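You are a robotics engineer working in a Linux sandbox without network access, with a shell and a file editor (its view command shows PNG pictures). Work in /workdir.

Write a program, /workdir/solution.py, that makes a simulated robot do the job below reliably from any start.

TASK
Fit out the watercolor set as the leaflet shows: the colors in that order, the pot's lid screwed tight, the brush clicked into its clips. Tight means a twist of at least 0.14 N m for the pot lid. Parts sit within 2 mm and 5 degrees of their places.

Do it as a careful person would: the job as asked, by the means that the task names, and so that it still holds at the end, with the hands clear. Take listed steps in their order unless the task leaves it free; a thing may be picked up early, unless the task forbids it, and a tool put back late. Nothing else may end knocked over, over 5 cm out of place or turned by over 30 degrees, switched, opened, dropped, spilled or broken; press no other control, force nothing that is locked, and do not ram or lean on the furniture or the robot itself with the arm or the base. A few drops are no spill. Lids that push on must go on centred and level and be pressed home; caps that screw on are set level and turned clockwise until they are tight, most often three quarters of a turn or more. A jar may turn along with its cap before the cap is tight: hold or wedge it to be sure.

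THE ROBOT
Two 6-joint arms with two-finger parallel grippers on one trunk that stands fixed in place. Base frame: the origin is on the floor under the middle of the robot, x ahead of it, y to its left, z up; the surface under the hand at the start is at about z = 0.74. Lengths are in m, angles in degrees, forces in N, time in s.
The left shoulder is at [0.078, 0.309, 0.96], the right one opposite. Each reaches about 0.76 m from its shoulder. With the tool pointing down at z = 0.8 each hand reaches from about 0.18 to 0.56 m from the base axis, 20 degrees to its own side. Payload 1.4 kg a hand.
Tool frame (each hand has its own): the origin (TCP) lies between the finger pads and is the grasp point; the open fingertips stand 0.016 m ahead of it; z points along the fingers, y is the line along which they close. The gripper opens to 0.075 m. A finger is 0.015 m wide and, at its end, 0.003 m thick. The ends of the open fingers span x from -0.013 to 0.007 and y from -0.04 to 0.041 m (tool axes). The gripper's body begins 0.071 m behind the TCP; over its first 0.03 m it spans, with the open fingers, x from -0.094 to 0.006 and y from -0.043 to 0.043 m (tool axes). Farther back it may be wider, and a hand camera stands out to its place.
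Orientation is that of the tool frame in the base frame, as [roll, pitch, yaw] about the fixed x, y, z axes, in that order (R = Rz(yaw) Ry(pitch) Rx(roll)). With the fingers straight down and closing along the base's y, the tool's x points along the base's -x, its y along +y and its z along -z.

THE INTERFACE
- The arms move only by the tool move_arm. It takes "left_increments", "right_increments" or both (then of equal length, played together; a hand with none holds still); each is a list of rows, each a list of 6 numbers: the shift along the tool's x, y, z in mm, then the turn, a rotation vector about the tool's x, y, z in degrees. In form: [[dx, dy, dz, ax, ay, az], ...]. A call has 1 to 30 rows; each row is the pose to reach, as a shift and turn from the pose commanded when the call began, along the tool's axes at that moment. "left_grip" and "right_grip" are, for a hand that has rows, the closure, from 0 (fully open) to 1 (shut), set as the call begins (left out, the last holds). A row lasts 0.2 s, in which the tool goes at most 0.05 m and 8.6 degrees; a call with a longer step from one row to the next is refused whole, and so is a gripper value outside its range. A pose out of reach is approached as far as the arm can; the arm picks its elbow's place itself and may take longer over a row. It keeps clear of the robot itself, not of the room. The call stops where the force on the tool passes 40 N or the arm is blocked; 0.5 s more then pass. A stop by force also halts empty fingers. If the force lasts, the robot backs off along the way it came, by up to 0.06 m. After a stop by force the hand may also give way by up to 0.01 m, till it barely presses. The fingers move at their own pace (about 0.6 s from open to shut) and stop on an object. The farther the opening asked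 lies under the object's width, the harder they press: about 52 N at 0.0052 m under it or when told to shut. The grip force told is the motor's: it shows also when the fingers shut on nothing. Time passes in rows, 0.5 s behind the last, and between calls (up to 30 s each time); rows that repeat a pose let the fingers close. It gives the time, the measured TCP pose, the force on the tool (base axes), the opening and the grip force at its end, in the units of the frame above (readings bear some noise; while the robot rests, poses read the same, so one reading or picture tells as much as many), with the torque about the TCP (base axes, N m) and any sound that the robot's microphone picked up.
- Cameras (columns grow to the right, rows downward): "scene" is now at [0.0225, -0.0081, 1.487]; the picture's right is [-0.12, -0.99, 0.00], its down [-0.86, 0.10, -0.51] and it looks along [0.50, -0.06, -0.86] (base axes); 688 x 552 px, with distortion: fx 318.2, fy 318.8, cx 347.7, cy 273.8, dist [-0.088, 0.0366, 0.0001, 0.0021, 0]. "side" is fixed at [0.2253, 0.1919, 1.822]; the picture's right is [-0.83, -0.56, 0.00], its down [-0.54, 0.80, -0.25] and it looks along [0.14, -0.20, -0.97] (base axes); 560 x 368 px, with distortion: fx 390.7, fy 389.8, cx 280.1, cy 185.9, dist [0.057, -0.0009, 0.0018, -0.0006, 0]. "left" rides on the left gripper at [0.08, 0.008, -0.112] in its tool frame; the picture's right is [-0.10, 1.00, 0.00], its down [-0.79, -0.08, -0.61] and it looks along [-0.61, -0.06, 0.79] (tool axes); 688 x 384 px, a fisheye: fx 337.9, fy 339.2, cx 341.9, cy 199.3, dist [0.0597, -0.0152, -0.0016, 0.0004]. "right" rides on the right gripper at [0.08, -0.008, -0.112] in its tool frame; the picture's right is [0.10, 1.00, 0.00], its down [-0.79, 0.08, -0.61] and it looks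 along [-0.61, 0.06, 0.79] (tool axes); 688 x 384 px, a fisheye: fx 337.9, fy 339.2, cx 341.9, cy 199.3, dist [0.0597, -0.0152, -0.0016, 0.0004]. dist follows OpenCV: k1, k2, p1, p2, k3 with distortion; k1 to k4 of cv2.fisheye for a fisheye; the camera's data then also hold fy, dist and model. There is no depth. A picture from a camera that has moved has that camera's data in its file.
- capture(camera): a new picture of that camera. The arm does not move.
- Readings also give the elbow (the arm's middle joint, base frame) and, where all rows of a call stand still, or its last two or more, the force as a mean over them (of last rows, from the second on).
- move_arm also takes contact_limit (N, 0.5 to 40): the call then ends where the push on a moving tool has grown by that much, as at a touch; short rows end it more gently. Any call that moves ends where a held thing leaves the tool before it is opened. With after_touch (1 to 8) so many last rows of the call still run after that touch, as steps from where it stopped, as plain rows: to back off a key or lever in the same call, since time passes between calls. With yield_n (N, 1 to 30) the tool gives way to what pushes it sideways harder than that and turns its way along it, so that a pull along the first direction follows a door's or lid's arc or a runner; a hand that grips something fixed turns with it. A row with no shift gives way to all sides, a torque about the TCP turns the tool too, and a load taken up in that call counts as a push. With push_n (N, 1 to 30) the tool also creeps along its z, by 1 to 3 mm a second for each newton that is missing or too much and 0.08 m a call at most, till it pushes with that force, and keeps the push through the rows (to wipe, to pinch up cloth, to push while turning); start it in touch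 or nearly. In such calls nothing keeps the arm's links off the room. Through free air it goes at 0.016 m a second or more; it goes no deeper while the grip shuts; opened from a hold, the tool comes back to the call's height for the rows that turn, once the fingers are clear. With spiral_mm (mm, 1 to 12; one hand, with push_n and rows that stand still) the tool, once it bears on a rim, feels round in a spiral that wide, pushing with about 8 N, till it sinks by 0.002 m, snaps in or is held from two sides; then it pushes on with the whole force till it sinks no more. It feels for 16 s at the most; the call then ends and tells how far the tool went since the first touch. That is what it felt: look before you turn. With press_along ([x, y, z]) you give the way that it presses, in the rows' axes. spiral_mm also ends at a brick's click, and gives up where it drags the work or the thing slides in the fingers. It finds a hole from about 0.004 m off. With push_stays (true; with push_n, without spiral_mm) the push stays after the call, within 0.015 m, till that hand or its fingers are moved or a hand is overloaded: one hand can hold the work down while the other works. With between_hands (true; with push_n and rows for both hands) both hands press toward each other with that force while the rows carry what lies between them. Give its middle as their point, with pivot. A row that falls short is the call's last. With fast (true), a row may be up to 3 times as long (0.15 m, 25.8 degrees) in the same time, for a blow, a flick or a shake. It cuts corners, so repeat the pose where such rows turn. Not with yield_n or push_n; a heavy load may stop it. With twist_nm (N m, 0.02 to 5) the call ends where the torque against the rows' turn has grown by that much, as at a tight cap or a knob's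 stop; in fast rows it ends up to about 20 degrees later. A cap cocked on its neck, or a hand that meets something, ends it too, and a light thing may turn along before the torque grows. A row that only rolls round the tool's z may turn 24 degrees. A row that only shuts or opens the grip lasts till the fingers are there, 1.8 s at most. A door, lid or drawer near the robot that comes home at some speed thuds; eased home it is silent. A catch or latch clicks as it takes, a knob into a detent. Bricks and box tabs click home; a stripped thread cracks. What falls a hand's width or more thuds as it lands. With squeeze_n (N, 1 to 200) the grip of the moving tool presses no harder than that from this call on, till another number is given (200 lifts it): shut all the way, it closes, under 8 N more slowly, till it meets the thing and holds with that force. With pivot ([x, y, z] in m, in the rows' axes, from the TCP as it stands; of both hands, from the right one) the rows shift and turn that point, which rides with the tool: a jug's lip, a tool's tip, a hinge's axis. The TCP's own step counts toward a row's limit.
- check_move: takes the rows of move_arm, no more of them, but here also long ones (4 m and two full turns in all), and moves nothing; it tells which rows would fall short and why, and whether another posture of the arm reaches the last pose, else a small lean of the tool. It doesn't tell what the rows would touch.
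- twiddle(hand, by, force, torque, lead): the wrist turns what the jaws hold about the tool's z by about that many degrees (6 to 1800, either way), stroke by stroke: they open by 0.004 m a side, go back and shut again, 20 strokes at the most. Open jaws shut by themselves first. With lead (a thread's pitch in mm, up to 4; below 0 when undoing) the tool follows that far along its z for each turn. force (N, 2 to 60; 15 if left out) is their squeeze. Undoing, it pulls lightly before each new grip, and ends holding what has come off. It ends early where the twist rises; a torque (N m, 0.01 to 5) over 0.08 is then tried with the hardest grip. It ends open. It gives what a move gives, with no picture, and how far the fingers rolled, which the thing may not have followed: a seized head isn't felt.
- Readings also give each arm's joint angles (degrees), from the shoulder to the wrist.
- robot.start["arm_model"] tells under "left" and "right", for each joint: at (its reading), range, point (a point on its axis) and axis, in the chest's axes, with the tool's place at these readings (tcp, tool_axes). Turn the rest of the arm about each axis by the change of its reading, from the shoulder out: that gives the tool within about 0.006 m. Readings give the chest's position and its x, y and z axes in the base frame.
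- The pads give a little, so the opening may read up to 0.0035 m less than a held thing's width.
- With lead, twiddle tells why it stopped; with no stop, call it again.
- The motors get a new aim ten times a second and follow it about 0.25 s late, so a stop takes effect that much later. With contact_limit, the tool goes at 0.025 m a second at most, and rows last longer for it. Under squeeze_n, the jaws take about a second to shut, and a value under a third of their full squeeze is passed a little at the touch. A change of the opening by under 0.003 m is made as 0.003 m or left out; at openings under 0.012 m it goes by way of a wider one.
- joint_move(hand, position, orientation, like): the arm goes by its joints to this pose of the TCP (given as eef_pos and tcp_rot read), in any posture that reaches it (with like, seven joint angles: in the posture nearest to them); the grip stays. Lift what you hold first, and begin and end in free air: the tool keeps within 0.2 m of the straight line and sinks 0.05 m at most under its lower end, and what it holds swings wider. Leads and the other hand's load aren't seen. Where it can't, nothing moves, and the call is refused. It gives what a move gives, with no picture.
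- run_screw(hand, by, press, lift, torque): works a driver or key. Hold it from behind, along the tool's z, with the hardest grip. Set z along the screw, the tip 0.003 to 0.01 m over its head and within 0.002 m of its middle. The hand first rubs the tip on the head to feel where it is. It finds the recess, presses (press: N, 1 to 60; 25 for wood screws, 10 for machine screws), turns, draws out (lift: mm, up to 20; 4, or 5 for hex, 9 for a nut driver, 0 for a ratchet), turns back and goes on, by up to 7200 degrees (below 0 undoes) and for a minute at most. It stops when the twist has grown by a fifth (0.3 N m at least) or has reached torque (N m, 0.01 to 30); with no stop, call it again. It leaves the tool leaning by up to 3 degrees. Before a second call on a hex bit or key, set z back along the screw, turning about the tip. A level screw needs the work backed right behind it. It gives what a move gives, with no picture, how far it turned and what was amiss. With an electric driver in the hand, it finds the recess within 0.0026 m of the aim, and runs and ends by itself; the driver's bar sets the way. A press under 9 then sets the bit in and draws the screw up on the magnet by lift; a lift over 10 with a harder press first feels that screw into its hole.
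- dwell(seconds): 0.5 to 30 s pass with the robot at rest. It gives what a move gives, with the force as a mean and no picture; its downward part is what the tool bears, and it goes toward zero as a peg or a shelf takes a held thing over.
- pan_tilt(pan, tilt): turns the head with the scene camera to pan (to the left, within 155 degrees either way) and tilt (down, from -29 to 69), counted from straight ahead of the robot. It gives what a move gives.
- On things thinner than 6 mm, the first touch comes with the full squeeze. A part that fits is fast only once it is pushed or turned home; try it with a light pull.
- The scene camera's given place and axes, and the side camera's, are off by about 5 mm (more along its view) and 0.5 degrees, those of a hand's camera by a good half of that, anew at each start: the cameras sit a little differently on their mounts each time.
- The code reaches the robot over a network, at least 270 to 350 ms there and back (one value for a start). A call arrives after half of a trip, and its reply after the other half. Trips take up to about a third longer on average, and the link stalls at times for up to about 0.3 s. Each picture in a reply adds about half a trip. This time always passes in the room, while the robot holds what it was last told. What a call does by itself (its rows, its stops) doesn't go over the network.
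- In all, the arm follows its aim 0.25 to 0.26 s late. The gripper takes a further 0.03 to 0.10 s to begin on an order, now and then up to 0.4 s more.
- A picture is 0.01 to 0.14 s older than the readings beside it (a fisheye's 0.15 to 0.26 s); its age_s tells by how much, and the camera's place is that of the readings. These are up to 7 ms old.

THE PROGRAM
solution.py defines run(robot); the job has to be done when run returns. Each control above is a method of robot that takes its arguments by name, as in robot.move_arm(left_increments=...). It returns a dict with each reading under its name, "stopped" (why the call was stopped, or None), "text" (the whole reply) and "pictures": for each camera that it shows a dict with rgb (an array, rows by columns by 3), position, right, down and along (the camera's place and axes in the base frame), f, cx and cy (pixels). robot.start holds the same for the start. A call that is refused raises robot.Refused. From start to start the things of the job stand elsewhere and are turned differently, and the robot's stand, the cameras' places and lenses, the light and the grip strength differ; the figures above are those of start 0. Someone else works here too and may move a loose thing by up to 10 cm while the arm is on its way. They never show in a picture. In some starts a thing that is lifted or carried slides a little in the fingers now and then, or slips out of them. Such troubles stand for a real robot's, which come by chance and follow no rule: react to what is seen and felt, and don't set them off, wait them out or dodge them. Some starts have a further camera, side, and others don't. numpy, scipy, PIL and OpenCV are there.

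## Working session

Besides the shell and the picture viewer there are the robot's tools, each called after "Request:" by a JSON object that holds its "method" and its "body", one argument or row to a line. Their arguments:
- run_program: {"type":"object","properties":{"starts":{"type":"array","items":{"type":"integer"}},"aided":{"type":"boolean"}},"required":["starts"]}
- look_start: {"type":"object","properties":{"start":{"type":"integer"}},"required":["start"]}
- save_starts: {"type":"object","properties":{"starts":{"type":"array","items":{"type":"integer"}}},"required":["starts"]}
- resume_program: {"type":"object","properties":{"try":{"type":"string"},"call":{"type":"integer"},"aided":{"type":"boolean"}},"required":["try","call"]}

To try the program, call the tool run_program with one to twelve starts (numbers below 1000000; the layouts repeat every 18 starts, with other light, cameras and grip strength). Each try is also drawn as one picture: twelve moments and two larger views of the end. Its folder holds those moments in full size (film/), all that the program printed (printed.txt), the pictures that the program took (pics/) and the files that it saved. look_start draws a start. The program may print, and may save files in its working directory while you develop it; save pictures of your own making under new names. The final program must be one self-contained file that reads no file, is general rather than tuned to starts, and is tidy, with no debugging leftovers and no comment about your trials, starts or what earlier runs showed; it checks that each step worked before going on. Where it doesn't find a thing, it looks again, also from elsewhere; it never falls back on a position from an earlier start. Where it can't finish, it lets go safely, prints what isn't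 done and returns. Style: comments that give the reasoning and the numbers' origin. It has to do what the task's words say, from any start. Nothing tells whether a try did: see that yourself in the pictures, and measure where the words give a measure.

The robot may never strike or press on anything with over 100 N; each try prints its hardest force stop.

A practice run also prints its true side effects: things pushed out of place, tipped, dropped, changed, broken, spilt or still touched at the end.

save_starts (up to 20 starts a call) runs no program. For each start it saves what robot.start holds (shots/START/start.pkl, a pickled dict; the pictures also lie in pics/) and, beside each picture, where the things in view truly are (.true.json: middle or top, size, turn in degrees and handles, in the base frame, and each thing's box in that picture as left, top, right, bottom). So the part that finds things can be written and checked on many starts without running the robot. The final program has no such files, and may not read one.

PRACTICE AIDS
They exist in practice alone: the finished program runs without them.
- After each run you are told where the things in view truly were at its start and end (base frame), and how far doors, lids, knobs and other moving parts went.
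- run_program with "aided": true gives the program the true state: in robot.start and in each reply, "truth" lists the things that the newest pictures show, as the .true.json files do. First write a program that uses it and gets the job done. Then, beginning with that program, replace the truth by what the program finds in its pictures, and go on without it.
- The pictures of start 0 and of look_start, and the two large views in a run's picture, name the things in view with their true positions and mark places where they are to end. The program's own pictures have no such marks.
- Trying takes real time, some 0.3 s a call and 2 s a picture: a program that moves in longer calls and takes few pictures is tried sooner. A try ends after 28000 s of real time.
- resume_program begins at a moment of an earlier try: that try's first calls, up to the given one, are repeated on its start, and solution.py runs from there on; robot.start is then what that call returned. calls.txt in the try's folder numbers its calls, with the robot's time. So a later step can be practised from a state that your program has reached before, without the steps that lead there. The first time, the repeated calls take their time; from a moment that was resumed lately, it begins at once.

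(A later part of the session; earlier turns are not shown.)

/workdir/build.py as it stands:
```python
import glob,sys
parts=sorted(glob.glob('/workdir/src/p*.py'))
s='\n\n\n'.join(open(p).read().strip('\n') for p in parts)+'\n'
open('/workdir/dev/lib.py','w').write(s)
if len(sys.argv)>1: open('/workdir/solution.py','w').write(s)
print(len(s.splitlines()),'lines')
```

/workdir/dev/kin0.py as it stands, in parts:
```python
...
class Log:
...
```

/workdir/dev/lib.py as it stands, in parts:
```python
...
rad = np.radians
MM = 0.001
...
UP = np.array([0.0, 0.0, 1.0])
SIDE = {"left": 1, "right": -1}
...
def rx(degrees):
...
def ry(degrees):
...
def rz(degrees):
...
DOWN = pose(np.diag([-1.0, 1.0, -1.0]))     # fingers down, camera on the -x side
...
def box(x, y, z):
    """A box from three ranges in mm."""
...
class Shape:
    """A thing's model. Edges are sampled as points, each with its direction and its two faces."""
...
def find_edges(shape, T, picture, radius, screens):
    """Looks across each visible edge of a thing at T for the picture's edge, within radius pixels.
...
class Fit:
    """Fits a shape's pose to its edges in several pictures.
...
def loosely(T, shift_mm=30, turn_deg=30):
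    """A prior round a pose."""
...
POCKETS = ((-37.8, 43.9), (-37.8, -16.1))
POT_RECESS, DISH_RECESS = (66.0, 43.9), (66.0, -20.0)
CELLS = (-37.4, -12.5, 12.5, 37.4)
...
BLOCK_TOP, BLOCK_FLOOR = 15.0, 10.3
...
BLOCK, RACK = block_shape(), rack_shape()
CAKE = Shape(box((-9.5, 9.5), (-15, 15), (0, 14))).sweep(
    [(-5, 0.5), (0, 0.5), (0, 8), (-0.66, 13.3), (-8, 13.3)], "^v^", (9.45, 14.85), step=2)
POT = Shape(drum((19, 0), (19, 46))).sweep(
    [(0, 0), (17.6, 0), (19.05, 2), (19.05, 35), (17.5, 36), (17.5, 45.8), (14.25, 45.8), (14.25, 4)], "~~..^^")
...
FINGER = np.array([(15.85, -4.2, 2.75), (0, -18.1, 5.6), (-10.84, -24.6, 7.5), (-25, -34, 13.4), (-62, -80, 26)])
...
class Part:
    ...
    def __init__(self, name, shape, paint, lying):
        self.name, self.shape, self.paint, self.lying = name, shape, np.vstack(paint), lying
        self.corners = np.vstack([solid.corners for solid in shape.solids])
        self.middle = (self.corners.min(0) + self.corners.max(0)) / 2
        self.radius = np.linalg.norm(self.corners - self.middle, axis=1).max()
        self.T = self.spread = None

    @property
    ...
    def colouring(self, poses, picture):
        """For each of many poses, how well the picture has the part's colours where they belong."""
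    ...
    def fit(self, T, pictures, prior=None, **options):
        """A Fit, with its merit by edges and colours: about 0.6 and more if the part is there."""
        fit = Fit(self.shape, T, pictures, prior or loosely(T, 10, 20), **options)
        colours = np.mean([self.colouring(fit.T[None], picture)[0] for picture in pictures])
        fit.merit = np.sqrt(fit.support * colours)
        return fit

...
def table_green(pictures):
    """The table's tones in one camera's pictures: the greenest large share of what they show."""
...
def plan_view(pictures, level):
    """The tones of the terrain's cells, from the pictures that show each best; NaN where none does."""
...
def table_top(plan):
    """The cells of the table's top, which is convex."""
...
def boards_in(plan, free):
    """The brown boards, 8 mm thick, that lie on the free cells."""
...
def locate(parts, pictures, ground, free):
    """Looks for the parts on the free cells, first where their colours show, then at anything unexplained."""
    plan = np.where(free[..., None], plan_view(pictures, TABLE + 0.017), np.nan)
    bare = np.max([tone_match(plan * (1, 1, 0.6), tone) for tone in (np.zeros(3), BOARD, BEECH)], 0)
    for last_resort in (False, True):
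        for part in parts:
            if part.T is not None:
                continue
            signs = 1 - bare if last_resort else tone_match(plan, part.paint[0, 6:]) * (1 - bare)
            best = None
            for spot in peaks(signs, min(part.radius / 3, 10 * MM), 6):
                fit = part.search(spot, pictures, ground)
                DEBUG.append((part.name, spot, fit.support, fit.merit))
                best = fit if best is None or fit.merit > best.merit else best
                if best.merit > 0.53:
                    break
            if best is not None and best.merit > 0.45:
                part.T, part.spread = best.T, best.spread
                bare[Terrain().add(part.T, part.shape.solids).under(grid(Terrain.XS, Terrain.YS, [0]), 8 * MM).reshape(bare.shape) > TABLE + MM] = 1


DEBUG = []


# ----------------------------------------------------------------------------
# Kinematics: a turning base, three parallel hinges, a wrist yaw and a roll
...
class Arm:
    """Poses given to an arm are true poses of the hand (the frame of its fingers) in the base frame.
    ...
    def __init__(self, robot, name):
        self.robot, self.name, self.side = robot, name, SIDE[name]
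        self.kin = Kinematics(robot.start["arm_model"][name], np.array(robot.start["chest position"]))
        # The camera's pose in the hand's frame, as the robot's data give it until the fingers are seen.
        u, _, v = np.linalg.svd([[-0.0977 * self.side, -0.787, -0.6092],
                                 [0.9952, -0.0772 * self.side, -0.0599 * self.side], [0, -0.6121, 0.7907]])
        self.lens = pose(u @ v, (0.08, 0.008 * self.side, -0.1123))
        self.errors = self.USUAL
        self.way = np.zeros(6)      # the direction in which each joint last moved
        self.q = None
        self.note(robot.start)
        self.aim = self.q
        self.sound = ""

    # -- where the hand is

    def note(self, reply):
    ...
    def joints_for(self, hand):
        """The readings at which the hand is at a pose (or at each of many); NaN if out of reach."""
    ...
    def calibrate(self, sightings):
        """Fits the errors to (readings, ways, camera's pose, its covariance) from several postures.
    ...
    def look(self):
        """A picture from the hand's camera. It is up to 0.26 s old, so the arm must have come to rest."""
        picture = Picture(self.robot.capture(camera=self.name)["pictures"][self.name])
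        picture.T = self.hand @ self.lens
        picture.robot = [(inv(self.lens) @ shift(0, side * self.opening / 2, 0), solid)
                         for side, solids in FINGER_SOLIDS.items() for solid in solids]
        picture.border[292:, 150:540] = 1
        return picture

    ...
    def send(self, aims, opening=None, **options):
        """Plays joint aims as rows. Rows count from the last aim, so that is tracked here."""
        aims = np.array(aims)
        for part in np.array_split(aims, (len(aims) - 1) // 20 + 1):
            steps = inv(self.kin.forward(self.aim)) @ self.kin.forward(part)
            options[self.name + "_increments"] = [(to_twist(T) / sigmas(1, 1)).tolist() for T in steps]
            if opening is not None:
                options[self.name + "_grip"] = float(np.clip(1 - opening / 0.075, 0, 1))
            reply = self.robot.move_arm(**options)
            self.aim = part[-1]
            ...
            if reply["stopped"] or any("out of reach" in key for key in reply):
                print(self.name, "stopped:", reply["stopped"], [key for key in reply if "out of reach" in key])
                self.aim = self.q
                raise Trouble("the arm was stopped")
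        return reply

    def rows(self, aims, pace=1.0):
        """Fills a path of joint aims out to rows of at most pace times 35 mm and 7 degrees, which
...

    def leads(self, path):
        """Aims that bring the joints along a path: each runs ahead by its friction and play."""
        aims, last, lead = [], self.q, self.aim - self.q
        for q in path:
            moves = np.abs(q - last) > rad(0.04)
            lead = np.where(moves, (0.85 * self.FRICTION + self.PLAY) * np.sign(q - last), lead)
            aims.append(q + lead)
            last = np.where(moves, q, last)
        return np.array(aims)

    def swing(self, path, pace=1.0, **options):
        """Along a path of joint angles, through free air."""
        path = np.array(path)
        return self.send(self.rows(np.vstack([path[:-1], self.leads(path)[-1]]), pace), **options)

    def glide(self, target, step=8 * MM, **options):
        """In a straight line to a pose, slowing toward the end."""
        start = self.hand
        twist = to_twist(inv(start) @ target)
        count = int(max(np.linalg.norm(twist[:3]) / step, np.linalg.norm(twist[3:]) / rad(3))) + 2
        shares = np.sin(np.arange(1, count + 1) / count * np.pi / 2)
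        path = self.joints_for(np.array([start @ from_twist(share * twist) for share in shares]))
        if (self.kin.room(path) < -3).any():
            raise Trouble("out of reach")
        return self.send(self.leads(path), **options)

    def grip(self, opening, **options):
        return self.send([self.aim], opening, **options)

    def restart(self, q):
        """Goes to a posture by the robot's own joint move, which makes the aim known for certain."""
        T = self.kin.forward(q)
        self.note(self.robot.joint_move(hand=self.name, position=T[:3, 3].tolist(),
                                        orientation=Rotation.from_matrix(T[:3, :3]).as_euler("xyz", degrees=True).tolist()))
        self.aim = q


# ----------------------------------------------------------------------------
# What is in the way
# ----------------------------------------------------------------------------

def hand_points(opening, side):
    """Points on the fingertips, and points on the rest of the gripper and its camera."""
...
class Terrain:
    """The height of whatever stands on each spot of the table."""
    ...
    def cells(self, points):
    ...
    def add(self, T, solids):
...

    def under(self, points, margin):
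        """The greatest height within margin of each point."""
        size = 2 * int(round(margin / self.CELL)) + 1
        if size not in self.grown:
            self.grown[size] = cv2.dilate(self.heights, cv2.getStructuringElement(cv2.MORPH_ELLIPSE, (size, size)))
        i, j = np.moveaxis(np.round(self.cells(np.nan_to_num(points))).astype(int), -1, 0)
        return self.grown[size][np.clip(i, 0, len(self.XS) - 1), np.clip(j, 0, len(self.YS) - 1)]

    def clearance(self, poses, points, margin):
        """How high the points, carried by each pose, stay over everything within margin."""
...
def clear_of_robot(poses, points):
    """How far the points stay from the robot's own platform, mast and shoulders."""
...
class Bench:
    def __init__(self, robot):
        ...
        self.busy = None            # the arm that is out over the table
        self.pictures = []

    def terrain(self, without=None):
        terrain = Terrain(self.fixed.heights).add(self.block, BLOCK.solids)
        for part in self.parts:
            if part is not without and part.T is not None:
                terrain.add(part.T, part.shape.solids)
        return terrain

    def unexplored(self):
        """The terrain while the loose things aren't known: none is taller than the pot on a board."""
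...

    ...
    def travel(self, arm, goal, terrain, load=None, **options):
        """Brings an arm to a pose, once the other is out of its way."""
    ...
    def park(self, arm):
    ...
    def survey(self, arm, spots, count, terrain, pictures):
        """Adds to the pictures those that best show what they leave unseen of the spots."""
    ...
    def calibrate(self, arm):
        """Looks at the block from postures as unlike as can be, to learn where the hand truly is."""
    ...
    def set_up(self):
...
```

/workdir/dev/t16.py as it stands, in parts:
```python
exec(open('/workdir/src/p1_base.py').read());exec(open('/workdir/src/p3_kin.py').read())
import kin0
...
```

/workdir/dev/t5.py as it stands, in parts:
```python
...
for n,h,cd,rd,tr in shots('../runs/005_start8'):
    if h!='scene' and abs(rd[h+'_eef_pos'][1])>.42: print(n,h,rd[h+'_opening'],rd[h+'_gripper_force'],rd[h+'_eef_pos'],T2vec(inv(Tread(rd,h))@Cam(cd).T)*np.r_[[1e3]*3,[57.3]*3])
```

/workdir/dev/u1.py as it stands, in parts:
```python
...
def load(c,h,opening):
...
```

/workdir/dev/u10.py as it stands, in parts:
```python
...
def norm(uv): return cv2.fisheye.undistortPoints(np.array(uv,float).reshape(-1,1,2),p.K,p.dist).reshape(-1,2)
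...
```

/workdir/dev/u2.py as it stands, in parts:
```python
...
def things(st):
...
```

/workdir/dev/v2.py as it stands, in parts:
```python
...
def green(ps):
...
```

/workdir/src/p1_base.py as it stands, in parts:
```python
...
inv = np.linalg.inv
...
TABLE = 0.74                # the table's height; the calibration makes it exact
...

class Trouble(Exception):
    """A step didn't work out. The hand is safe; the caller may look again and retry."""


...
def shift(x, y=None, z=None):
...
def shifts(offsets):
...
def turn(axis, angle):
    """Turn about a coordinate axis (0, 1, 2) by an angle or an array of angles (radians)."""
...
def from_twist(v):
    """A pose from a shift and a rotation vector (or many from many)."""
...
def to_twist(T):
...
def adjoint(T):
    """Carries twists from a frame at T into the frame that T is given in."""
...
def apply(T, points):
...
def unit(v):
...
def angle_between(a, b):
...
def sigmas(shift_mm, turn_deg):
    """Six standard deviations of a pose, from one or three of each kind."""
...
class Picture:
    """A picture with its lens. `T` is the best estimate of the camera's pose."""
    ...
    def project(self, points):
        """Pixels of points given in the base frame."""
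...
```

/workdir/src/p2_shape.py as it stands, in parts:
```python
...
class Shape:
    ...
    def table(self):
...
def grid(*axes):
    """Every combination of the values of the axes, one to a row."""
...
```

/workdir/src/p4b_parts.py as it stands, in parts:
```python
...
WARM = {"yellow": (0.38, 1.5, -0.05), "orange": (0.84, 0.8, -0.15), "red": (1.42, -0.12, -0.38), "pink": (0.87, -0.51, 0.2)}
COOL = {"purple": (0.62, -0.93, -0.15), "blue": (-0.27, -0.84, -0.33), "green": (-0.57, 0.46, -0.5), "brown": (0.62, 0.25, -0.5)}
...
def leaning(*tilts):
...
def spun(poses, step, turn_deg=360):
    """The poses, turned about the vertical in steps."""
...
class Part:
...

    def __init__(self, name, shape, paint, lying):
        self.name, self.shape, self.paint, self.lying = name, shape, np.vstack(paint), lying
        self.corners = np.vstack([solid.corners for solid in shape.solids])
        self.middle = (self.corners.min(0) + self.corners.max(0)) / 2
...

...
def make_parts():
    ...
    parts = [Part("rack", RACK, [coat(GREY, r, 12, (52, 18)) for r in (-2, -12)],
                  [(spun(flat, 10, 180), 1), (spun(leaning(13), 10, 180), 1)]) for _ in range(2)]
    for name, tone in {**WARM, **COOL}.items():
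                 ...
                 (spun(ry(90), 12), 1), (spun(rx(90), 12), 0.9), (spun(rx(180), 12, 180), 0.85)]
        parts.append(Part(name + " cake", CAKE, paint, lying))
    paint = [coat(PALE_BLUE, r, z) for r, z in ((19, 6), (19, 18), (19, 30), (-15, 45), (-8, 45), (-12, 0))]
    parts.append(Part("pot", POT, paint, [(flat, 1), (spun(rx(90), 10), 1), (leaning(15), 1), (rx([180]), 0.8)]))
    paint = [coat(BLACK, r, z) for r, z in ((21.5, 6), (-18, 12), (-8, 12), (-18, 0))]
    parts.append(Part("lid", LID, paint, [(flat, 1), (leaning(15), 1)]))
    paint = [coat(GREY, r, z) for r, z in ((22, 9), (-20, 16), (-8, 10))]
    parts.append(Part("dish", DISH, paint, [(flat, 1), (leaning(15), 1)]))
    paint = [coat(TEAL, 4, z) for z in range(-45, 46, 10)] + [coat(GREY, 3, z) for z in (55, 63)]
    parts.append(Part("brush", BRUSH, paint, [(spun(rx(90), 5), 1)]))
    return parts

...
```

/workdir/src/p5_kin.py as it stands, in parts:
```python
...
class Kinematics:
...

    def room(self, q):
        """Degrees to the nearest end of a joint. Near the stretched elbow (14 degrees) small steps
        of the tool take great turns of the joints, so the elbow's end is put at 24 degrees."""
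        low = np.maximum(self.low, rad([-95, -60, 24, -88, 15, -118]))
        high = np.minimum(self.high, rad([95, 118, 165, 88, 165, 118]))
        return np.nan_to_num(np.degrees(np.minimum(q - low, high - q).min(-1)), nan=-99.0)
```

```bash
cd /workdir && python - <<'E'
s=open('src/p5_kin.py').read()
a=s.index('    def room')
s=s[:a]+'''    def room(self, q):
        """Degrees to the nearest end of a joint. Near the stretched elbow (14 degrees) small steps
        of the tool take great turns of the joints, so the elbow's end is put at 20 degrees."""
        low = np.maximum(self.low, rad([-95, -60, 20, -88, 12, -118]))
        high = np.minimum(self.high, rad([95, 118, 168, 88, 168, 118]))
        return np.nan_to_num(np.degrees(np.minimum(q - low, high - q).min(-1)), nan=-99.0)
'''
open('src/p5_kin.py','w').write(s)

s=open('src/p4b_parts.py').read()
s=s.replace('''    def __init__(self, name, shape, paint, lying):
        self.name, self.shape, self.paint, self.lying = name, shape, np.vstack(paint), lying
''','''    def __init__(self, name, shape, paint, lying, grasps, spin_deg):
        self.name, self.shape, self.paint, self.lying = name, shape, np.vstack(paint), lying
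        self.grasps, self.symmetries = grasps, rz(np.arange(0, 360, spin_deg))
''')
s=s.replace('''[(spun(flat, 10, 180), 1), (spun(leaning(13), 10, 180), 1)]) for''','''[(spun(flat, 10, 180), 1), (spun(leaning(13), 10, 180), 1)], RACK_GRASPS, 180) for''')
s=s.replace('''CAKE, paint, lying))''','''CAKE, paint, lying, CAKE_GRASPS, 180))''')
s=s.replace('''[(flat, 1), (spun(rx(90), 10), 1), (leaning(15), 1), (rx([180]), 0.8)]))''','''[(flat, 1), (spun(rx(90), 10), 1), (leaning(15), 1), (rx([180]), 0.8)],
                      POT_GRASPS, 10))''')
s=s.replace('''LID, paint, [(flat, 1), (leaning(15), 1)]))''','''LID, paint, [(flat, 1), (leaning(15), 1)], LID_GRASPS, 10))''')
s=s.replace('''DISH, paint, [(flat, 1), (leaning(15), 1)]))''','''DISH, paint, [(flat, 1), (leaning(15), 1)], DISH_GRASPS, 10))''')
s=s.replace('''[(spun(rx(90), 5), 1)]))''','''[(spun(rx(90), 5), 1)], BRUSH_GRASPS, 10))''')
open('src/p4b_parts.py','w').write(s)
E
cat > src/p3b_grasps.py <<'E'
class Grasp:
    """A way to hold a part: the hand's pose in the part's frame, the width between the pads, how far
    the fingers open to each side, and how much less it is liked than the best."""

    def __init__(self, hand, width, slack, cost):
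        self.hand, self.width, self.slack, self.cost = hand, width * MM, slack * MM, cost


def pinches(top, face, width, bite, slack=7, cost=0.0):
    """Grasps that close along the y of the frame `face` and reach bite under the point top of the part
    (mm), with the hand leaning about that y by any angle at which it clears a flat table."""
    x, z = grid(np.arange(-30, 7.1, 0.5), np.arange(-16, 15.9, 0.45)).T
    pad = np.c_[x, 0 * x, z][x >= np.interp(-z, -FINGER[:, 0], FINGER[:, 1])]
    grasps = []
    for lean in (-42, -30, -20, -10, 0, 8, 16, 24, 30, 36, 41, 45, 49, 52):
        R = ry(-lean) @ DOWN
        points = apply(R, pad)
        lowest = points[:, 2].min()
        middle = points[points[:, 2] < lowest + min(bite, 10), 0].mean()
        hand = shift(np.array(top) * MM) @ face @ shift(-middle * MM, 0, (-bite - lowest) * MM) @ R
        grasps.append(Grasp(hand, width, slack, cost))
    return grasps


# The bites leave the fingertips about level with the rim of the hollow that the part goes into.
# Cakes in a rack are 6 mm apart, so fingers that go between them bite less and hardly open.
CAKE_GRASPS = (pinches((0, 0, 14), rz(0), 30, 8.5) + pinches((0, 0, 14), rz(90), 19, 6.5, slack=1, cost=2.5)
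               + [grasp for top, face, width in (((9.5, 0, 7), ry(90), 30), ((-9.5, 0, 7), ry(-90), 30),
                                                 ((0, 15, 7), rz(90) @ ry(90), 19), ((0, -15, 7), rz(90) @ ry(-90), 19),
                                                 ((0, 0, 0), ry(180), 30))
                  for grasp in pinches(top, face, width, 11, cost=4)])
# A rack is taken across its width, or from inside its end cells.
RACK_GRASPS = ([grasp for x in (0, -20, 20, -40, 40) for grasp in pinches((x, 0, 13), rz(0), 38, 8, cost=abs(x) / 15)]
               + pinches((0, 0, 13), rz(90), 53.4, 4.8, slack=3, cost=3))
POT_GRASPS = (pinches((0, 0, 46), rz(0), 38, 26, slack=9) + pinches((0, 0, 0), ry(180), 38, 26, cost=2)
              + [grasp for side in (-1, 1) for grasp in pinches((19 * side, 0, 25), ry(90 * side), 38, 26, cost=1)])
LID_GRASPS = pinches((0, 0, 13), rz(0), 43, 10)
DISH_GRASPS = pinches((0, 0, 19), rz(0), 48, 11)
# The brush is taken between its rests, which is also between the clips.
BRUSH_GRASPS = [grasp for side in (-1, 1) for grasp in pinches((5 * side, 0, 5), ry(90 * side), 10, 8.5)]
E
cat > src/p7b_plan.py <<'E'
def approach(hand):
    """The way in which a hand comes to a part: from above, square to the line on which it closes."""
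    return unit(UP - hand[..., :3, 1] * hand[..., 2, 1, None])


def effort(arm, hands, opening, terrain, raised=0.0):
    """How awkward each of many poses of the hand is, with these fingers; infinite if it can't be had.
    The fingertips need to be clear only from the height `raised` on."""
    cost = np.full(len(hands), np.inf)
    able = np.flatnonzero((hands[:, 2, 2] < -0.45) & (np.abs(hands[:, 2, 1]) < 0.65))
    room = np.min([arm.kin.room(arm.joints_for(shifts(approach(hands[able]) * height) @ hands[able]))
                   for height in (0, 0.04)], 0)
    able, room = able[room > 2], room[room > 2]
    hands = hands[able]
    tips, body = hand_points(opening, arm.side)
    lifted = shift(0, 0, raised) @ hands
    free = (terrain.clearance(lifted, tips, 2 * MM) > 0.5 * MM) & (terrain.clearance(hands, body, 4 * MM) > 3 * MM)
    free &= clear_of_robot(hands, body) > 0.01
    cramped = (terrain.clearance(lifted, tips, 6 * MM) < 0.5 * MM) * 1.0 + (terrain.clearance(hands, body, 14 * MM) < 10 * MM) * 2.0
    # The camera sees the fingertips' surroundings best from steeply above.
    grazing = angle_between(hands[:, :3, :3] @ (arm.lens[:3, 3] - (0, 0, 0.012)), UP)
    awkward = (np.maximum(grazing - 30, 0) / 30) ** 2 + (angle_between(hands[:, :3, 2], -UP) / 45) ** 2 \
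        + (hands[:, 2, 1] / 0.3) ** 2 + (np.maximum(15 - room, 0) / 8) ** 2 + cramped
    cost[able[free]] = awkward[free]
    return cost


def efforts(arm, part, grasps, poses, terrain, placing):
    """For each grasp and each pose of the part, the least effort and the symmetry that gives it."""
    costs = []
    for grasp in grasps:
        hands = poses[:, None] @ part.symmetries @ grasp.hand
        opening = grasp.width + 2 * (min(grasp.slack, 4 * MM) if placing else max(grasp.slack, 3 * MM))
        costs.append(effort(arm, hands.reshape(-1, 4, 4), opening, terrain, 2 * MM * placing).reshape(hands.shape[:2]))
    return np.min(costs, 2), np.argmin(costs, 2)


class Transfer:
    """An arm takes a part, which lies at `start` as the grasp sees it, and sets it down at `end`."""

    def __init__(self, cost, arm, grasp, start, end):
        self.cost, self.arm, self.grasp, self.start, self.end = cost, arm, grasp, start, end


def transfers(arms, part, ends, terrain):
    """The best way, or None, to take the part from where it lies to each of the poses."""
    best = [None] * len(ends)
    for arm in arms:
        taking, turned = efforts(arm, part, part.grasps, part.T[None], terrain, False)
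        able = np.flatnonzero(np.isfinite(taking[:, 0]))
        if not len(able):
            continue
        grasps = [part.grasps[i] for i in able]
        placing, turned_end = efforts(arm, part, grasps, ends, terrain, True)
        total = 0.6 * taking[able] + placing + [[grasp.cost] for grasp in grasps]
        for k, i in enumerate(total.argmin(0)):
            if total[i, k] < (best[k].cost if best[k] else np.inf):
                best[k] = Transfer(total[i, k], arm, grasps[i], part.T @ part.symmetries[turned[able[i], 0]],
                                   ends[k] @ part.symmetries[turned_end[i, k]])
    return best
E
python build.py
cat > dev/v6.py <<'E'
from u2 import *
import sys
class FakeRobot:
    def __init__(s,start): s.start=start
def goals(block):
    g={}
    for k,(c,names) in enumerate(zip(POCKETS,(WARM,COOL))):
        g['rack%d'%k]=block@shift(c[0]*MM,c[1]*MM,BLOCK_FLOOR*MM)
        for x,n in zip(CELLS,names): g[n+' cake']=g['rack%d'%k]@shift(x*MM,0,7.3*MM)
    g['pot']=block@shift(np.r_[POT_RECESS,BLOCK_FLOOR]*MM); g['lid']=g['pot']@shift(0,0,.036); g['dish']=block@shift(np.r_[DISH_RECESS,BLOCK_FLOOR]*MM)
    g['brush']=block@shift(.010,-.064,.027)@ry(-90)
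    return g
if __name__=='__main__':
  for st in range(18):
    s=pickle.load(open(f'../shots/{st}/start.pkl','rb')); th=things(st); arms=[Arm(FakeRobot(s),n) for n in SIDE]
    b=[t for t in th if 'block' in t['name']][0]; B=shift(*b['centre'][:2],.74)@rz(b['yaw']); G=goals(B); ter=Terrain().add(B,BLOCK.solids); out=[]; t0=time.time()
    for i,p in enumerate(make_parts()):
        g=G[p.name if i>1 else 'rack%d'%i]; gr=[x for x in p.grasps if x.cost<4]
        c=np.array([efforts(a,p,gr,g[None],ter,True)[0][:,0]+[x.cost for x in gr] for a in arms]); a,k=np.unravel_index(c.argmin(),c.shape)
        out.append('%s %s%.0f/%d'%(p.name[:3],'LR'[a],gr[k].width*1e3,angle_between(gr[k].hand[:3,2],-UP) if p.name!='brush' else 0)+('' if c.min()<4 else '(%.0f)'%c.min()))
        if p.name!='pot': ter.add(g,p.shape.solids)
    print(st,' '.join(out),'%.0fs'%(time.time()-t0))
E
cd dev; python v6.py
```

```text
1383 lines
0 rac R38/0 rac R38/0 yel R30/8 ora R30/0 red R30/0 pin R30/0 pur R30/16 blu R30/8 gre R30/0 bro R30/0 pot R38/0 lid R43/0 dis R48/0 bru R10/0 2s
1 rac R53/36(5) rac R38/20 yel R19/36(5) ora L30/42(inf) red L30/42(inf) pin L30/42(inf) pur R30/20 blu R30/10 gre R30/24 bro R30/10 pot R38/30 lid R43/30 dis R48/10 bru R10/0 2s
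2 rac R38/30 rac R38/8 yel R30/30 ora R30/41 red R30/20 pin R30/20 pur R30/16 blu R30/16 gre R30/8 bro R30/8 pot R38/10 lid R43/20 dis R48/0 bru R10/0 2s
3 rac R38/0 rac R38/0 yel R30/0 ora R30/0 red R30/0 pin R30/0 pur R30/0 blu R30/0 gre R30/0 bro R30/0 pot L38/0 lid L43/0 dis L48/0 bru R10/0 3s
4 rac R38/0 rac R38/0 yel R30/0 ora R30/0 red R30/0 pin R30/0 pur R30/0 blu R30/0 gre R30/0 bro R30/0 pot L38/0 lid L43/0 dis L48/0 bru R10/0 2s
5 rac R38/8 rac L38/8 yel R30/16 ora R30/8 red R30/8 pin R30/0 pur L30/16 blu L30/16 gre L30/8 bro L30/8 pot L38/0 lid L43/0 dis L48/0 bru L10/0 2s
6 rac R38/8 rac R38/0 yel L30/8 ora R30/8 red L30/16 pin L30/24 pur R30/0 blu R30/0 gre R30/8 bro R30/8 pot R38/30 lid R43/30 dis R48/24 bru R10/0 3s
7 rac R38/20 rac R38/16 yel R30/30 ora R30/20 red R30/20 pin R30/10 pur R30/24 blu R30/16 gre R30/8 bro R30/8 pot R38/10 lid R43/10 dis R48/0 bru R10/0 3s
8 rac L38/8 rac L38/0 yel L30/0 ora L30/8 red L30/8 pin R30/8 pur L30/0 blu L30/0 gre L30/0 bro L30/0 pot R38/0 lid R43/0 dis L48/0 bru L10/0 3s
9 rac R38/30 rac L38/36 yel R30/36 ora R30/30 red R30/30 pin R30/24 pur L30/41 blu L30/36 gre L30/30 bro L30/30 pot R38/0 lid R43/0 dis L48/0 bru L10/0 3s
10 rac L53/36(5) rac L38/20 yel L19/30(4) ora L30/42(inf) red R30/52(5) pin R30/49(4) pur L30/10 blu L30/10 gre L30/20 bro L30/20 pot R38/24 lid R43/24 dis R48/0 bru R10/0 4s
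11 rac L38/0 rac L38/0 yel L30/0 ora L30/0 red L30/0 pin L30/0 pur L30/0 blu L30/0 gre L30/0 bro L30/0 pot L38/0 lid R43/0 dis L48/0 bru L10/0 2s
12 rac R38/0 rac R38/0 yel R30/0 ora R30/0 red R30/8 pin R30/16 pur R30/0 blu R30/0 gre R30/0 bro R30/8 pot R38/24 lid R43/24 dis R48/20 bru R10/0 3s
13 rac L53/36(5) rac L38/20 yel L19/30(4) ora L30/42(inf) red L30/42(inf) pin L30/42(inf) pur L30/10 blu L30/20 gre L30/20 bro L30/20 pot R38/36 lid R43/36 dis R48/20 bru L10/0 4s
14 rac R38/8 rac R38/0 yel L30/8 ora L30/16 red R30/8 pin R30/0 pur L30/0 blu R30/0 gre R30/0 bro R30/0 pot R38/0 lid R43/0 dis R48/0 bru R10/0 3s
15 rac R38/8 rac R38/0 yel R30/16 ora R30/8 red R30/8 pin R30/0 pur R30/0 blu R30/0 gre R30/0 bro R30/0 pot R38/0 lid R43/0 dis R48/0 bru R10/0 2s
16 rac R38/0 rac R38/0 yel R30/10 ora R30/10 red R30/0 pin R30/0 pur R30/0 blu R30/0 gre R30/0 bro R30/0 pot R38/0 lid R43/0 dis R48/0 bru R10/0 4s
17 rac R38/0 rac R38/0 yel R30/0 ora R30/0 red R30/0 pin R30/0 pur R30/0 blu R30/0 gre R30/0 bro R30/0 pot R38/0 lid R43/0 dis R48/0 bru R10/0 3s
```

```bash
cd /workdir && python - <<'E'
s=open('src/p6_arm.py').read()
s=s.replace('''        self.aim = self.q
        self.sound = ""
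''','''        self.aim = self.q
        self.lag = np.array([self.FRICTION, self.FRICTION])     # as last seen, turning back and forth
        self.driven = np.zeros(6)   # the direction in which each joint is being driven
        self.green = np.zeros(3)
''')
s=s.replace('''        picture.T = self.hand @ self.lens
''','''        picture.T, picture.green = self.hand @ self.lens, self.green
''')
a=s.index('    def leads'); b=s.index('    def restart')
s=s[:a]+'''    def leads(self, path):
        """Aims that bring the joints along a path: each runs ahead by its friction."""
        aims, last, lead = [], self.q, self.aim - self.q
        self.driven = np.zeros(6)
        for q in path:
            moves = np.abs(q - last) > rad(0.03)
            way = np.sign(q - last)
            self.driven = np.where(moves, way, self.driven)
            lead = np.where(moves, way * np.where(way > 0, self.lag[1], self.lag[0]), lead)
            aims.append(q + lead)
            last = np.where(moves, q, last)
        return np.array(aims)

    def learn(self):
        """Notes, after a move through free air, how far the driven joints trail their aim."""
        for row, way in enumerate((-1, 1)):
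            trail = np.clip(way * (self.aim - self.q), -0.5 * self.FRICTION, 2.5 * self.FRICTION)
            self.lag[row] = np.where(self.driven == way, trail, self.lag[row])

    def swing(self, path, pace=1.0, **options):
        """Along a path of joint angles, through free air."""
        path = np.array(path)
        self.lag = np.array([self.FRICTION, self.FRICTION]) * 0.85
        self.send(self.rows(np.vstack([path[:-1], self.leads(path)[-1]]), pace), **options)
        self.learn()

    def glide(self, target, step=8 * MM, free=True, **options):
        """In a straight line to a pose, slowing toward the end."""
        start = self.hand
        twist = to_twist(inv(start) @ target)
        count = int(max(np.linalg.norm(twist[:3]) / step, np.linalg.norm(twist[3:]) / rad(3))) + 2
        shares = np.sin(np.arange(1, count + 1) / count * np.pi / 2)
        path = self.joints_for(start @ from_twist(shares[:, None] * twist))
        if (self.kin.room(path) < -3).any():
            raise Trouble("out of reach")
        # A joint's play is taken up on the side to which it has to turn.
        gap = path[-1] - self.q
        way = np.where(np.abs(gap + self.PLAY * self.way) > rad(0.03), np.sign(gap + self.PLAY * self.way), self.way)
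        reply = self.send(self.leads(path + self.PLAY * way), **options)
        if free:
            self.learn()
        return reply

    def settle(self, target, within):
        """Glides to a pose and makes up what it falls short, sideways to within that distance."""
        for _ in range(6):
            miss = to_twist(inv(self.hand) @ target)
            x, y, z = self.hand[:3, :3] @ miss[:3]
            if np.hypot(x, y) < within and abs(z) < 2.5 * within and np.linalg.norm(miss[3:]) < within / 0.05:
                break
            self.glide(target)
        note("settle", _, np.array([x, y, z]) / MM, np.degrees(miss[3:]))

    def grip(self, opening, **options):
        return self.send([self.aim], opening, **options)

'''+s[b:]
s=s.replace('''                print(self.name, "stopped:", reply["stopped"], [key for key in reply if "out of reach" in key])
''','''                note(self.name, "stopped:", reply["stopped"], [key for key in reply if "out of reach" in key])
''')
open('src/p6_arm.py','w').write(s)

s=open('src/p8_bench.py').read()
s=s.replace('''        self.pictures = []

    def terrain(self, without=None):
        terrain = Terrain(self.fixed.heights).add(self.block, BLOCK.solids)
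        for part in self.parts:
            if part is not without and part.T is not None:
                terrain.add(part.T, part.shape.solids)
        return terrain
''','''        self.pictures = []
        self.top = None             # the cells of the table's top

    def terrain(self, without=None):
        terrain = Terrain(self.fixed.heights).add(self.block, BLOCK.solids)
        for part in self.parts:
            if part is not without and part.T is not None:
                terrain.add(part.T, [CAKE_CORE] if part.seat is not None and part.shape is CAKE else part.shape.solids)
        return terrain
''')
s+='''
    def explore(self):
        """Calibrates each arm and looks over its side of the table. Then finds the boards and the parts."""
        for arm in self.arms:
            first = len(self.pictures)
            if not self.calibrate(arm):
                raise Trouble("the hand's camera doesn't show the block")
            spots = grid(np.arange(0.2, 0.73, 0.03), np.arange(-0.03, 0.49, 0.03) * arm.side, [TABLE])
            self.survey(arm, spots[self.fixed.under(spots, 0) < TABLE + 0.01], 6, self.unexplored(), self.pictures)
            arm.green[:] = table_green(self.pictures[first:])
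        plan = plan_view(self.pictures, TABLE + 8 * MM)
        self.top = table_top(plan) & (self.fixed.heights < TABLE + 0.01)
        for T, solids in boards_in(plan, self.top & (Terrain().add(self.block, BLOCK.solids).grown_by(8 * MM) < TABLE + MM)):
            self.fixed.add(T, solids)
        self.parts = make_parts()
        locate(self.parts, self.pictures, self.terrain(), self.top)
'''
open('src/p8_bench.py','w').write(s)

s=open('src/p7_terrain.py').read()
s=s.replace('''    def under(self, points, margin):
        """The greatest height within margin of each point."""
        size = 2 * int(round(margin / self.CELL)) + 1
        if size not in self.grown:
            self.grown[size] = cv2.dilate(self.heights, cv2.getStructuringElement(cv2.MORPH_ELLIPSE, (size, size)))
        i, j = np.moveaxis(np.round(self.cells(np.nan_to_num(points))).astype(int), -1, 0)
        return self.grown[size][np.clip''','''    def grown_by(self, margin):
        """The greatest height within margin of each cell."""
        size = 2 * int(round(margin / self.CELL)) + 1
        if size not in self.grown:
            self.grown[size] = cv2.dilate(self.heights, cv2.getStructuringElement(cv2.MORPH_ELLIPSE, (size, size)))
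        return self.grown[size]

    def under(self, points, margin):
        i, j = np.moveaxis(np.round(self.cells(np.nan_to_num(points))).astype(int), -1, 0)
        return self.grown_by(margin)[np.clip''')
open('src/p7_terrain.py','w').write(s)

s=open('src/p4b_parts.py').read()
s=s.replace(".under(grid(Terrain.XS, Terrain.YS, [0]), 8 * MM).reshape(bare.shape) > TABLE + MM] = 1",".grown_by(8 * MM) > TABLE + MM] = 1")
s=s.replace("part.T, part.spread = best.T, best.spread","part.T, part.pictures = best.T, best.pictures")
s=s.replace("        self.T = self.spread = None\n","        self.T = None\n        self.pictures = []          # those that show it where it is now\n        self.seat = None            # its pose in the block's frame, once it is in its place\n")
s=s.replace('''        colours = np.mean([self.colouring(fit.T[None], picture)[0] for picture in pictures])
        fit.merit = np.sqrt(fit.support * colours)
''','''        colours = [self.colouring(fit.T[None], picture)[0] for picture in pictures]
        fit.pictures, fit.merit = pictures, np.sqrt(fit.support * np.mean(colours))
        fit.last_merit = np.sqrt(fit.hits[-1][0] / (fit.hits[-1][1] + 3) * colours[-1])
''')
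s=s.replace("                DEBUG.append((part.name, spot, fit.support, fit.merit))\n","").replace("\n\nDEBUG = []\n","")
open('src/p4b_parts.py','w').write(s)

s=open('src/p3_models.py').read()
s=s.replace('''POT = Shape(''','''CAKE_CORE = box((-4, 4), (-15, 15), (0, 14))        # what is in the way of fingers that go between cakes
POT = Shape(''')
open('src/p3_models.py','w').write(s)

s=open('src/p1_base.py').read()
s=s.replace('''class Trouble(''','''def note(*words):
    pass


def show(*things):
    pass


class Trouble(''')
open('src/p1_base.py','w').write(s)
E
cat > src/p9_job.py <<'E'
# ----------------------------------------------------------------------------
# The job
# ----------------------------------------------------------------------------

def raised(T, height):
    return shift(0, 0, height) @ T


class Job(Bench):
    def screens(self, *without):
        """The solids of the parts on the block, which hide edges from the camera."""
        return [(part.T, solid) for part in self.parts if part.seat is not None and part not in without
                for solid in part.shape.solids]

    def take(self, part, move):
        """Picks a part up. Returns its pose in the hand's frame, as the grasp sees it."""
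        arm, grasp = move.arm, move.grasp
        spin = inv(part.T) @ move.start
        hand = move.start @ grasp.hand
        way = approach(hand)
        self.travel(arm, shift(way * 0.032) @ hand, self.terrain(), opening=grasp.width + 2 * max(grasp.slack, 3 * MM))
        picture = arm.look()
        fit = part.fit(part.T, part.pictures[:3] + [picture], radii=(8, 5, 3, 2, 2), wobble=sigmas(1.5, 0.3))
        note("take", part.name, arm.name, "w %.0f" % (grasp.width / MM), "merit %.2f %.2f" % (fit.merit, fit.last_merit),
             to_twist(inv(part.T) @ fit.T) / sigmas(1, 1), "foot %.1f" % (apply(fit.T, part.corners)[:, 2].min() / MM))
        show("take", picture, (part.shape, fit.T))
        if fit.last_merit < 0.42:
            part.T = None
            raise Trouble("the %s isn't where it was" % part.name)
        part.T = fit.T
        hand = fit.T @ spin @ grasp.hand
        arm.settle(shift(way * 0.014) @ hand, 1.2 * MM)
        arm.glide(hand, 4 * MM)
        note("at grasp", to_twist(inv(hand) @ arm.hand) / sigmas(1, 1))
        arm.grip(0.0, squeeze_n=30)
        note("closed %.1f" % (arm.opening / MM), arm.reply[arm.name + "_gripper_force"], to_twist(inv(hand) @ arm.hand) / sigmas(1, 1))
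        if abs(arm.opening - grasp.width + MM) > 3 * MM:
            arm.grip(grasp.width + 2 * grasp.slack)
            arm.glide(shift(way * 0.032) @ hand)
            raise Trouble("the %s isn't in the fingers" % part.name)
        # The pads square the part up and centre it; only its place between them is as the hand came to it.
        miss = to_twist(inv(arm.hand) @ hand) * (1, 0, 1, 0, 1, 0)
        arm.glide(shift(way * 0.025) @ hand, free=False)
        part.T = None
        return from_twist(miss) @ inv(grasp.hand)

    def in_hand(self, part, arm, picture, held):
        """The part's pose in the hand's frame, fitted in a picture."""
        T = arm.hand @ held
        to_hand = adjoint(held)
        prior = (T, to_hand.T @ np.diag(sigmas((2, 0.4, 2), (0.8, 4, 0.8)) ** -2.0) @ to_hand)
        return part.fit(T, [picture], prior, radii=(6, 4, 3, 2, 2), wobble=sigmas(0.01, 0.01))

    def sight(self, picture, base, screens):
        """The pose, in this picture, of the block and of the part `base` on it, if any."""
        fit = Fit(BLOCK, self.block, [picture], loosely(self.block, 4, 0.6), (10, 7, 5, 3, 2, 2), screens, sigmas(0.01, 0.01))
        return fit

    def put(self, part, move, held, seat, depth):
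        """Sets the part into its seat (block's frame), a hollow of that depth."""
        arm, grasp = move.arm, move.grasp
        spin = inv(self.block @ seat) @ move.end
        self.travel(arm, raised(move.end @ inv(held), depth + 10 * MM), self.terrain(), apply(held, part.corners))
        height = depth + 4 * MM
        for attempt in range(3):
            picture = arm.look()
            fit = self.in_hand(part, arm, picture, held)
            screens = self.screens() + [(fit.T, solid) for solid in part.shape.solids]
            block = self.sight(picture, None, screens)
            now = inv(arm.hand) @ fit.T
            off = to_twist(inv(block.T @ seat @ spin) @ fit.T) / sigmas(1, 1)
            note("hover merit %.2f block %.2f/%d" % (fit.merit, block.support, block.seen), "held", to_twist(now @ inv(held)) / sigmas(1, 1),
                 "block", to_twist(inv(self.block) @ block.T) / sigmas(1, 1), "off", off)
            show("hover", picture, (part.shape, fit.T), (BLOCK, block.T, screens))
            goal = block.T @ seat @ spin @ inv(now)
            if attempt and np.hypot(*off[:2]) < 0.5:
                break
            arm.settle(raised(goal, height), 0.3 * MM)
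        arm.glide(raised(goal, -3 * MM), 2.5 * MM, free=False)
        note("down", (arm.hand - goal)[:3, 3] / MM, arm.reply[arm.name + "_force"])
        arm.grip(grasp.width + 2 * min(grasp.slack, 4 * MM))
        arm.glide(raised(goal, 0.03), free=False)
        part.seat = seat
        part.T = self.block @ seat
        picture = arm.look()
        block = self.sight(picture, None, self.screens())
        fit = part.fit(block.T @ seat, [picture], radii=(4, 3, 2, 2), wobble=sigmas(0.01, 0.01))
        note("after merit %.2f" % fit.merit, to_twist(inv(block.T @ seat) @ fit.T) / sigmas(1, 1))
        show("after", picture, (part.shape, fit.T), (BLOCK, block.T, self.screens()))

    def seats(self):
        racks = [shift(x * MM, y * MM, BLOCK_FLOOR * MM) for x, y in POCKETS]
        cakes = [rack @ shift(x * MM, 0, 7.3 * MM) for rack in racks for x in CELLS]
        pot, dish = (shift(x * MM, y * MM, BLOCK_FLOOR * MM) for x, y in (POT_RECESS, DISH_RECESS))
        return racks + cakes + [pot, raised(pot, 36 * MM), dish, shift(0.010, -0.064, 0.027) @ ry(-90)]
E
cat > dev/dbg.py <<'E'
"""development harness: logging, overlays, checkpoints"""
import lib, pickle, cv2, numpy as np, time, copyreg, os
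from lib import *
from kin0 import Log
np.set_printoptions(precision=1,suppress=True,linewidth=220)
F=open('notes.txt','a'); R=[None]; T0=time.time()
def note(*w):
    print('[%d]'%(R[0].n if R[0] else 0),*w,file=F,flush=True)
def show(tag,p,*items):
    im=cv2.resize(p.rgb,None,fx=2,fy=2,interpolation=cv2.INTER_CUBIC); im=np.clip(255*(im/255.)**.75,0,255).astype(np.uint8)
    for it,col in zip(items,((255,0,255),(0,255,255),(255,255,0),(255,0,0))):
        pts=find_edges(it[0],it[1],p,2,it[2] if len(it)>2 else ())[0]
        for u in p.project(apply(it[1],pts)) if len(pts) else []:
            cv2.circle(im,tuple(np.round(((u+.5)*2-.5)*16).astype(int).tolist()),12,col,-1,cv2.LINE_AA,4)
    os.makedirs('ov',exist_ok=True); cv2.imwrite('ov/%04d_%s.jpg'%(R[0].n,tag),im[:,:,::-1],[1,88])
    os.makedirs('raw',exist_ok=True); pickle.dump((p,[(NAMES.get(id(i[0])),i[1]) for i in items]),open('raw/%04d_%s.pkl'%(R[0].n,tag),'wb'))
NAMES={id(getattr(lib,n)):n for n in('BLOCK','RACK','CAKE','POT','LID','DISH','BRUSH')}
lib.note=note; lib.show=show
def _get(p): return {k:v for k,v in p.__dict__.items() if k not in('smooth','grain','open_view')}
def _set(p,d): p.__dict__.update(d); p.smooth=cv2.GaussianBlur(p.rgb.astype(np.float32),(0,0),.6)
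Picture.__getstate__=_get; Picture.__setstate__=_set
class P(pickle.Pickler):
    def persistent_id(s,o):
        if isinstance(o,Log): return 'robot'
        return NAMES.get(id(o))
class Un(pickle.Unpickler):
    def persistent_load(s,k): return R[0] if k=='robot' else getattr(lib,k)
def wrap(robot):
    R[0]=Log(robot); return R[0]
def checkpoint(job,name):
    P(open('ck_%s.pkl'%name,'wb')).dump((R[0].n,job)); note('CHECKPOINT',name,'t %.0f'%(time.time()-T0))
def restore(path):
    n,job=Un(open(path,'rb')).load()
    if R[0]: R[0].n=n
    for old,new in zip(job.parts,make_parts()):
        for k,v in new.__dict__.items():
            if k in('grasps','symmetries','lying','paint','corners','middle','radius') or k not in old.__dict__: setattr(old,k,v)
    return job
E
cat > solution.py <<'E'
import sys; sys.path.insert(0,'/workdir/dev')
from dbg import *
def run(robot):
    job=Job(wrap(robot)); job.set_up(); job.explore(); checkpoint(job,'explored')
    note([(p.name,None if p.T is None else (p.centre*1e3).round()) for p in job.parts])
    for i in (0,1,2,3,4,10,12):
        part=job.parts[i]; seat=job.seats()[i]
        move=transfers(job.arms,part,(job.block@seat)[None],job.terrain(part))[0]
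        if move is None: note('no direct',part.name); continue
        try:
            held=job.take(part,move); job.put(part,move,held,seat,5.6*MM if part.shape is CAKE else 4.7*MM)
        except Trouble as e: note('TROUBLE',e)
        checkpoint(job,'p%d'%i)
    job.park(job.busy)
E
python build.py; cd dev; python - <<'E'
from u2 import *
for st in (3,4,11,17,8):
    print(st,[(t['name'].split()[-1],[int(1000*np.hypot(t['centre'][0]-.06,t['centre'][1]-.3*k)) for k in (1,-1)],t.get('tilt')) for t in things(st) if t['name'].split()[-1] in('rack','pot','dish','lid')])
E
```

```text
1537 lines
3 [('rack', [418, 652], 0), ('rack', [527, 786], 7), ('pot', [738, 571], 0), ('dish', [729, 375], 0), ('lid', [732, 255], 0)]
4 [('rack', [402, 596], 0), ('rack', [425, 725], 10), ('pot', [749, 499], 92), ('dish', [695, 318], 0), ('lid', [640, 177], 0)]
11 [('rack', [320, 667], 0), ('rack', [317, 540], 0), ('pot', [498, 628], 0), ('dish', [581, 284], 0), ('lid', [750, 378], 0)]
17 [('rack', [407, 591], 0), ('rack', [516, 679], 6), ('pot', [755, 552], 0), ('dish', [709, 349], 0), ('lid', [892, 514], 0)]
8 [('rack', [382, 670], 0), ('rack', [685, 524], 0), ('pot', [767, 520], 0), ('dish', [615, 296], 0), ('lid', [838, 481], 0)]
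```

Request:
{"method": "run_program", "body": {
  "starts": [11]
}}

```text
start 11: the program crashed; ended at 311 s after 163 calls; force stops 0; side effects: none; picture: runs/009_start11/film.png
truly, at the start (base frame, m): paint set block middle [0.37, -0.006, 0.755], turned -78.0 degrees; pan rack middle [0.38, 0.286, 0.754], turned 77.0 degrees; pan rack middle [0.345, 0.159, 0.754], turned 175.0 degrees; watercolor cake middle [0.316, 0.227, 0.755], turned -93.0 degrees; watercolor cake middle [0.254, 0.408, 0.747], turned -27.0 degrees; watercolor cake middle [0.316, 0.279, 0.755], turned -87.0 degrees; watercolor cake middle [0.22, 0.072, 0.747], turned -50.0 degrees; watercolor cake middle [0.534, 0.2, 0.747], turned -104.0 degrees; watercolor cake middle [0.242, 0.303, 0.755], turned 53.0 degrees; watercolor cake middle [0.319, 0.368, 0.753], turned -172.0 degrees; watercolor cake middle [0.204, -0.059, 0.747], turned 108.0 degrees; water pot middle [0.526, 0.122, 0.763], turned 97.0 degrees; mixing dish middle [0.331, -0.214, 0.757], turned -85.0 degrees; pot lid middle [0.435, -0.35, 0.754], turned -27.0 degrees; travel brush middle [0.282, -0.266, 0.761], turned -82.0 degrees; pan board middle [0.35, 0.253, 0.744], turned -90.0 degrees
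truly, at the end (base frame, m): paint set block middle [0.37, -0.006, 0.755], turned -78.0 degrees; pan rack middle [0.405, 0.04, 0.759], turned 102.0 degrees; pan rack middle [0.349, 0.028, 0.762], turned -78.0 degrees; watercolor cake middle [0.397, 0.077, 0.768], turned -78.0 degrees; watercolor cake middle [0.254, 0.408, 0.747], turned -27.0 degrees; watercolor cake middle [0.316, 0.279, 0.755], turned -87.0 degrees; watercolor cake middle [0.22, 0.072, 0.747], turned -50.0 degrees; watercolor cake middle [0.534, 0.2, 0.747], turned -104.0 degrees; watercolor cake middle [0.242, 0.303, 0.755], turned 53.0 degrees; watercolor cake middle [0.319, 0.368, 0.753], turned -172.0 degrees; watercolor cake middle [0.204, -0.059, 0.747], turned 108.0 degrees; water pot middle [0.526, 0.122, 0.763], turned 97.0 degrees; mixing dish middle [0.331, -0.214, 0.757], turned -85.0 degrees; pot lid middle [0.435, -0.35, 0.754], turned -27.0 degrees; travel brush middle [0.282, -0.266, 0.761], turned -82.0 degrees; pan board middle [0.35, 0.253, 0.744], turned -90.0 degrees
Traceback (most recent call last):
  File "solution.py", line 8, in run
    move=transfers(job.arms,part,(job.block@seat)[None],job.terrain(part))[0]
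         ~~~~~~~~~^^^^^^^^^^^^^^^^^^^^^^^^^^^^^^^^^^^^^^^^^^^^^^^^^^^^^^^^
  File "/workdir/dev/lib.py", line 1302, in transfers
    taking, turned = efforts(arm, part, part.grasps, part.T[None], terrain, False)
                                                     ~~~~~~^^^^^^
TypeError: 'NoneType' object is not subscriptable
```

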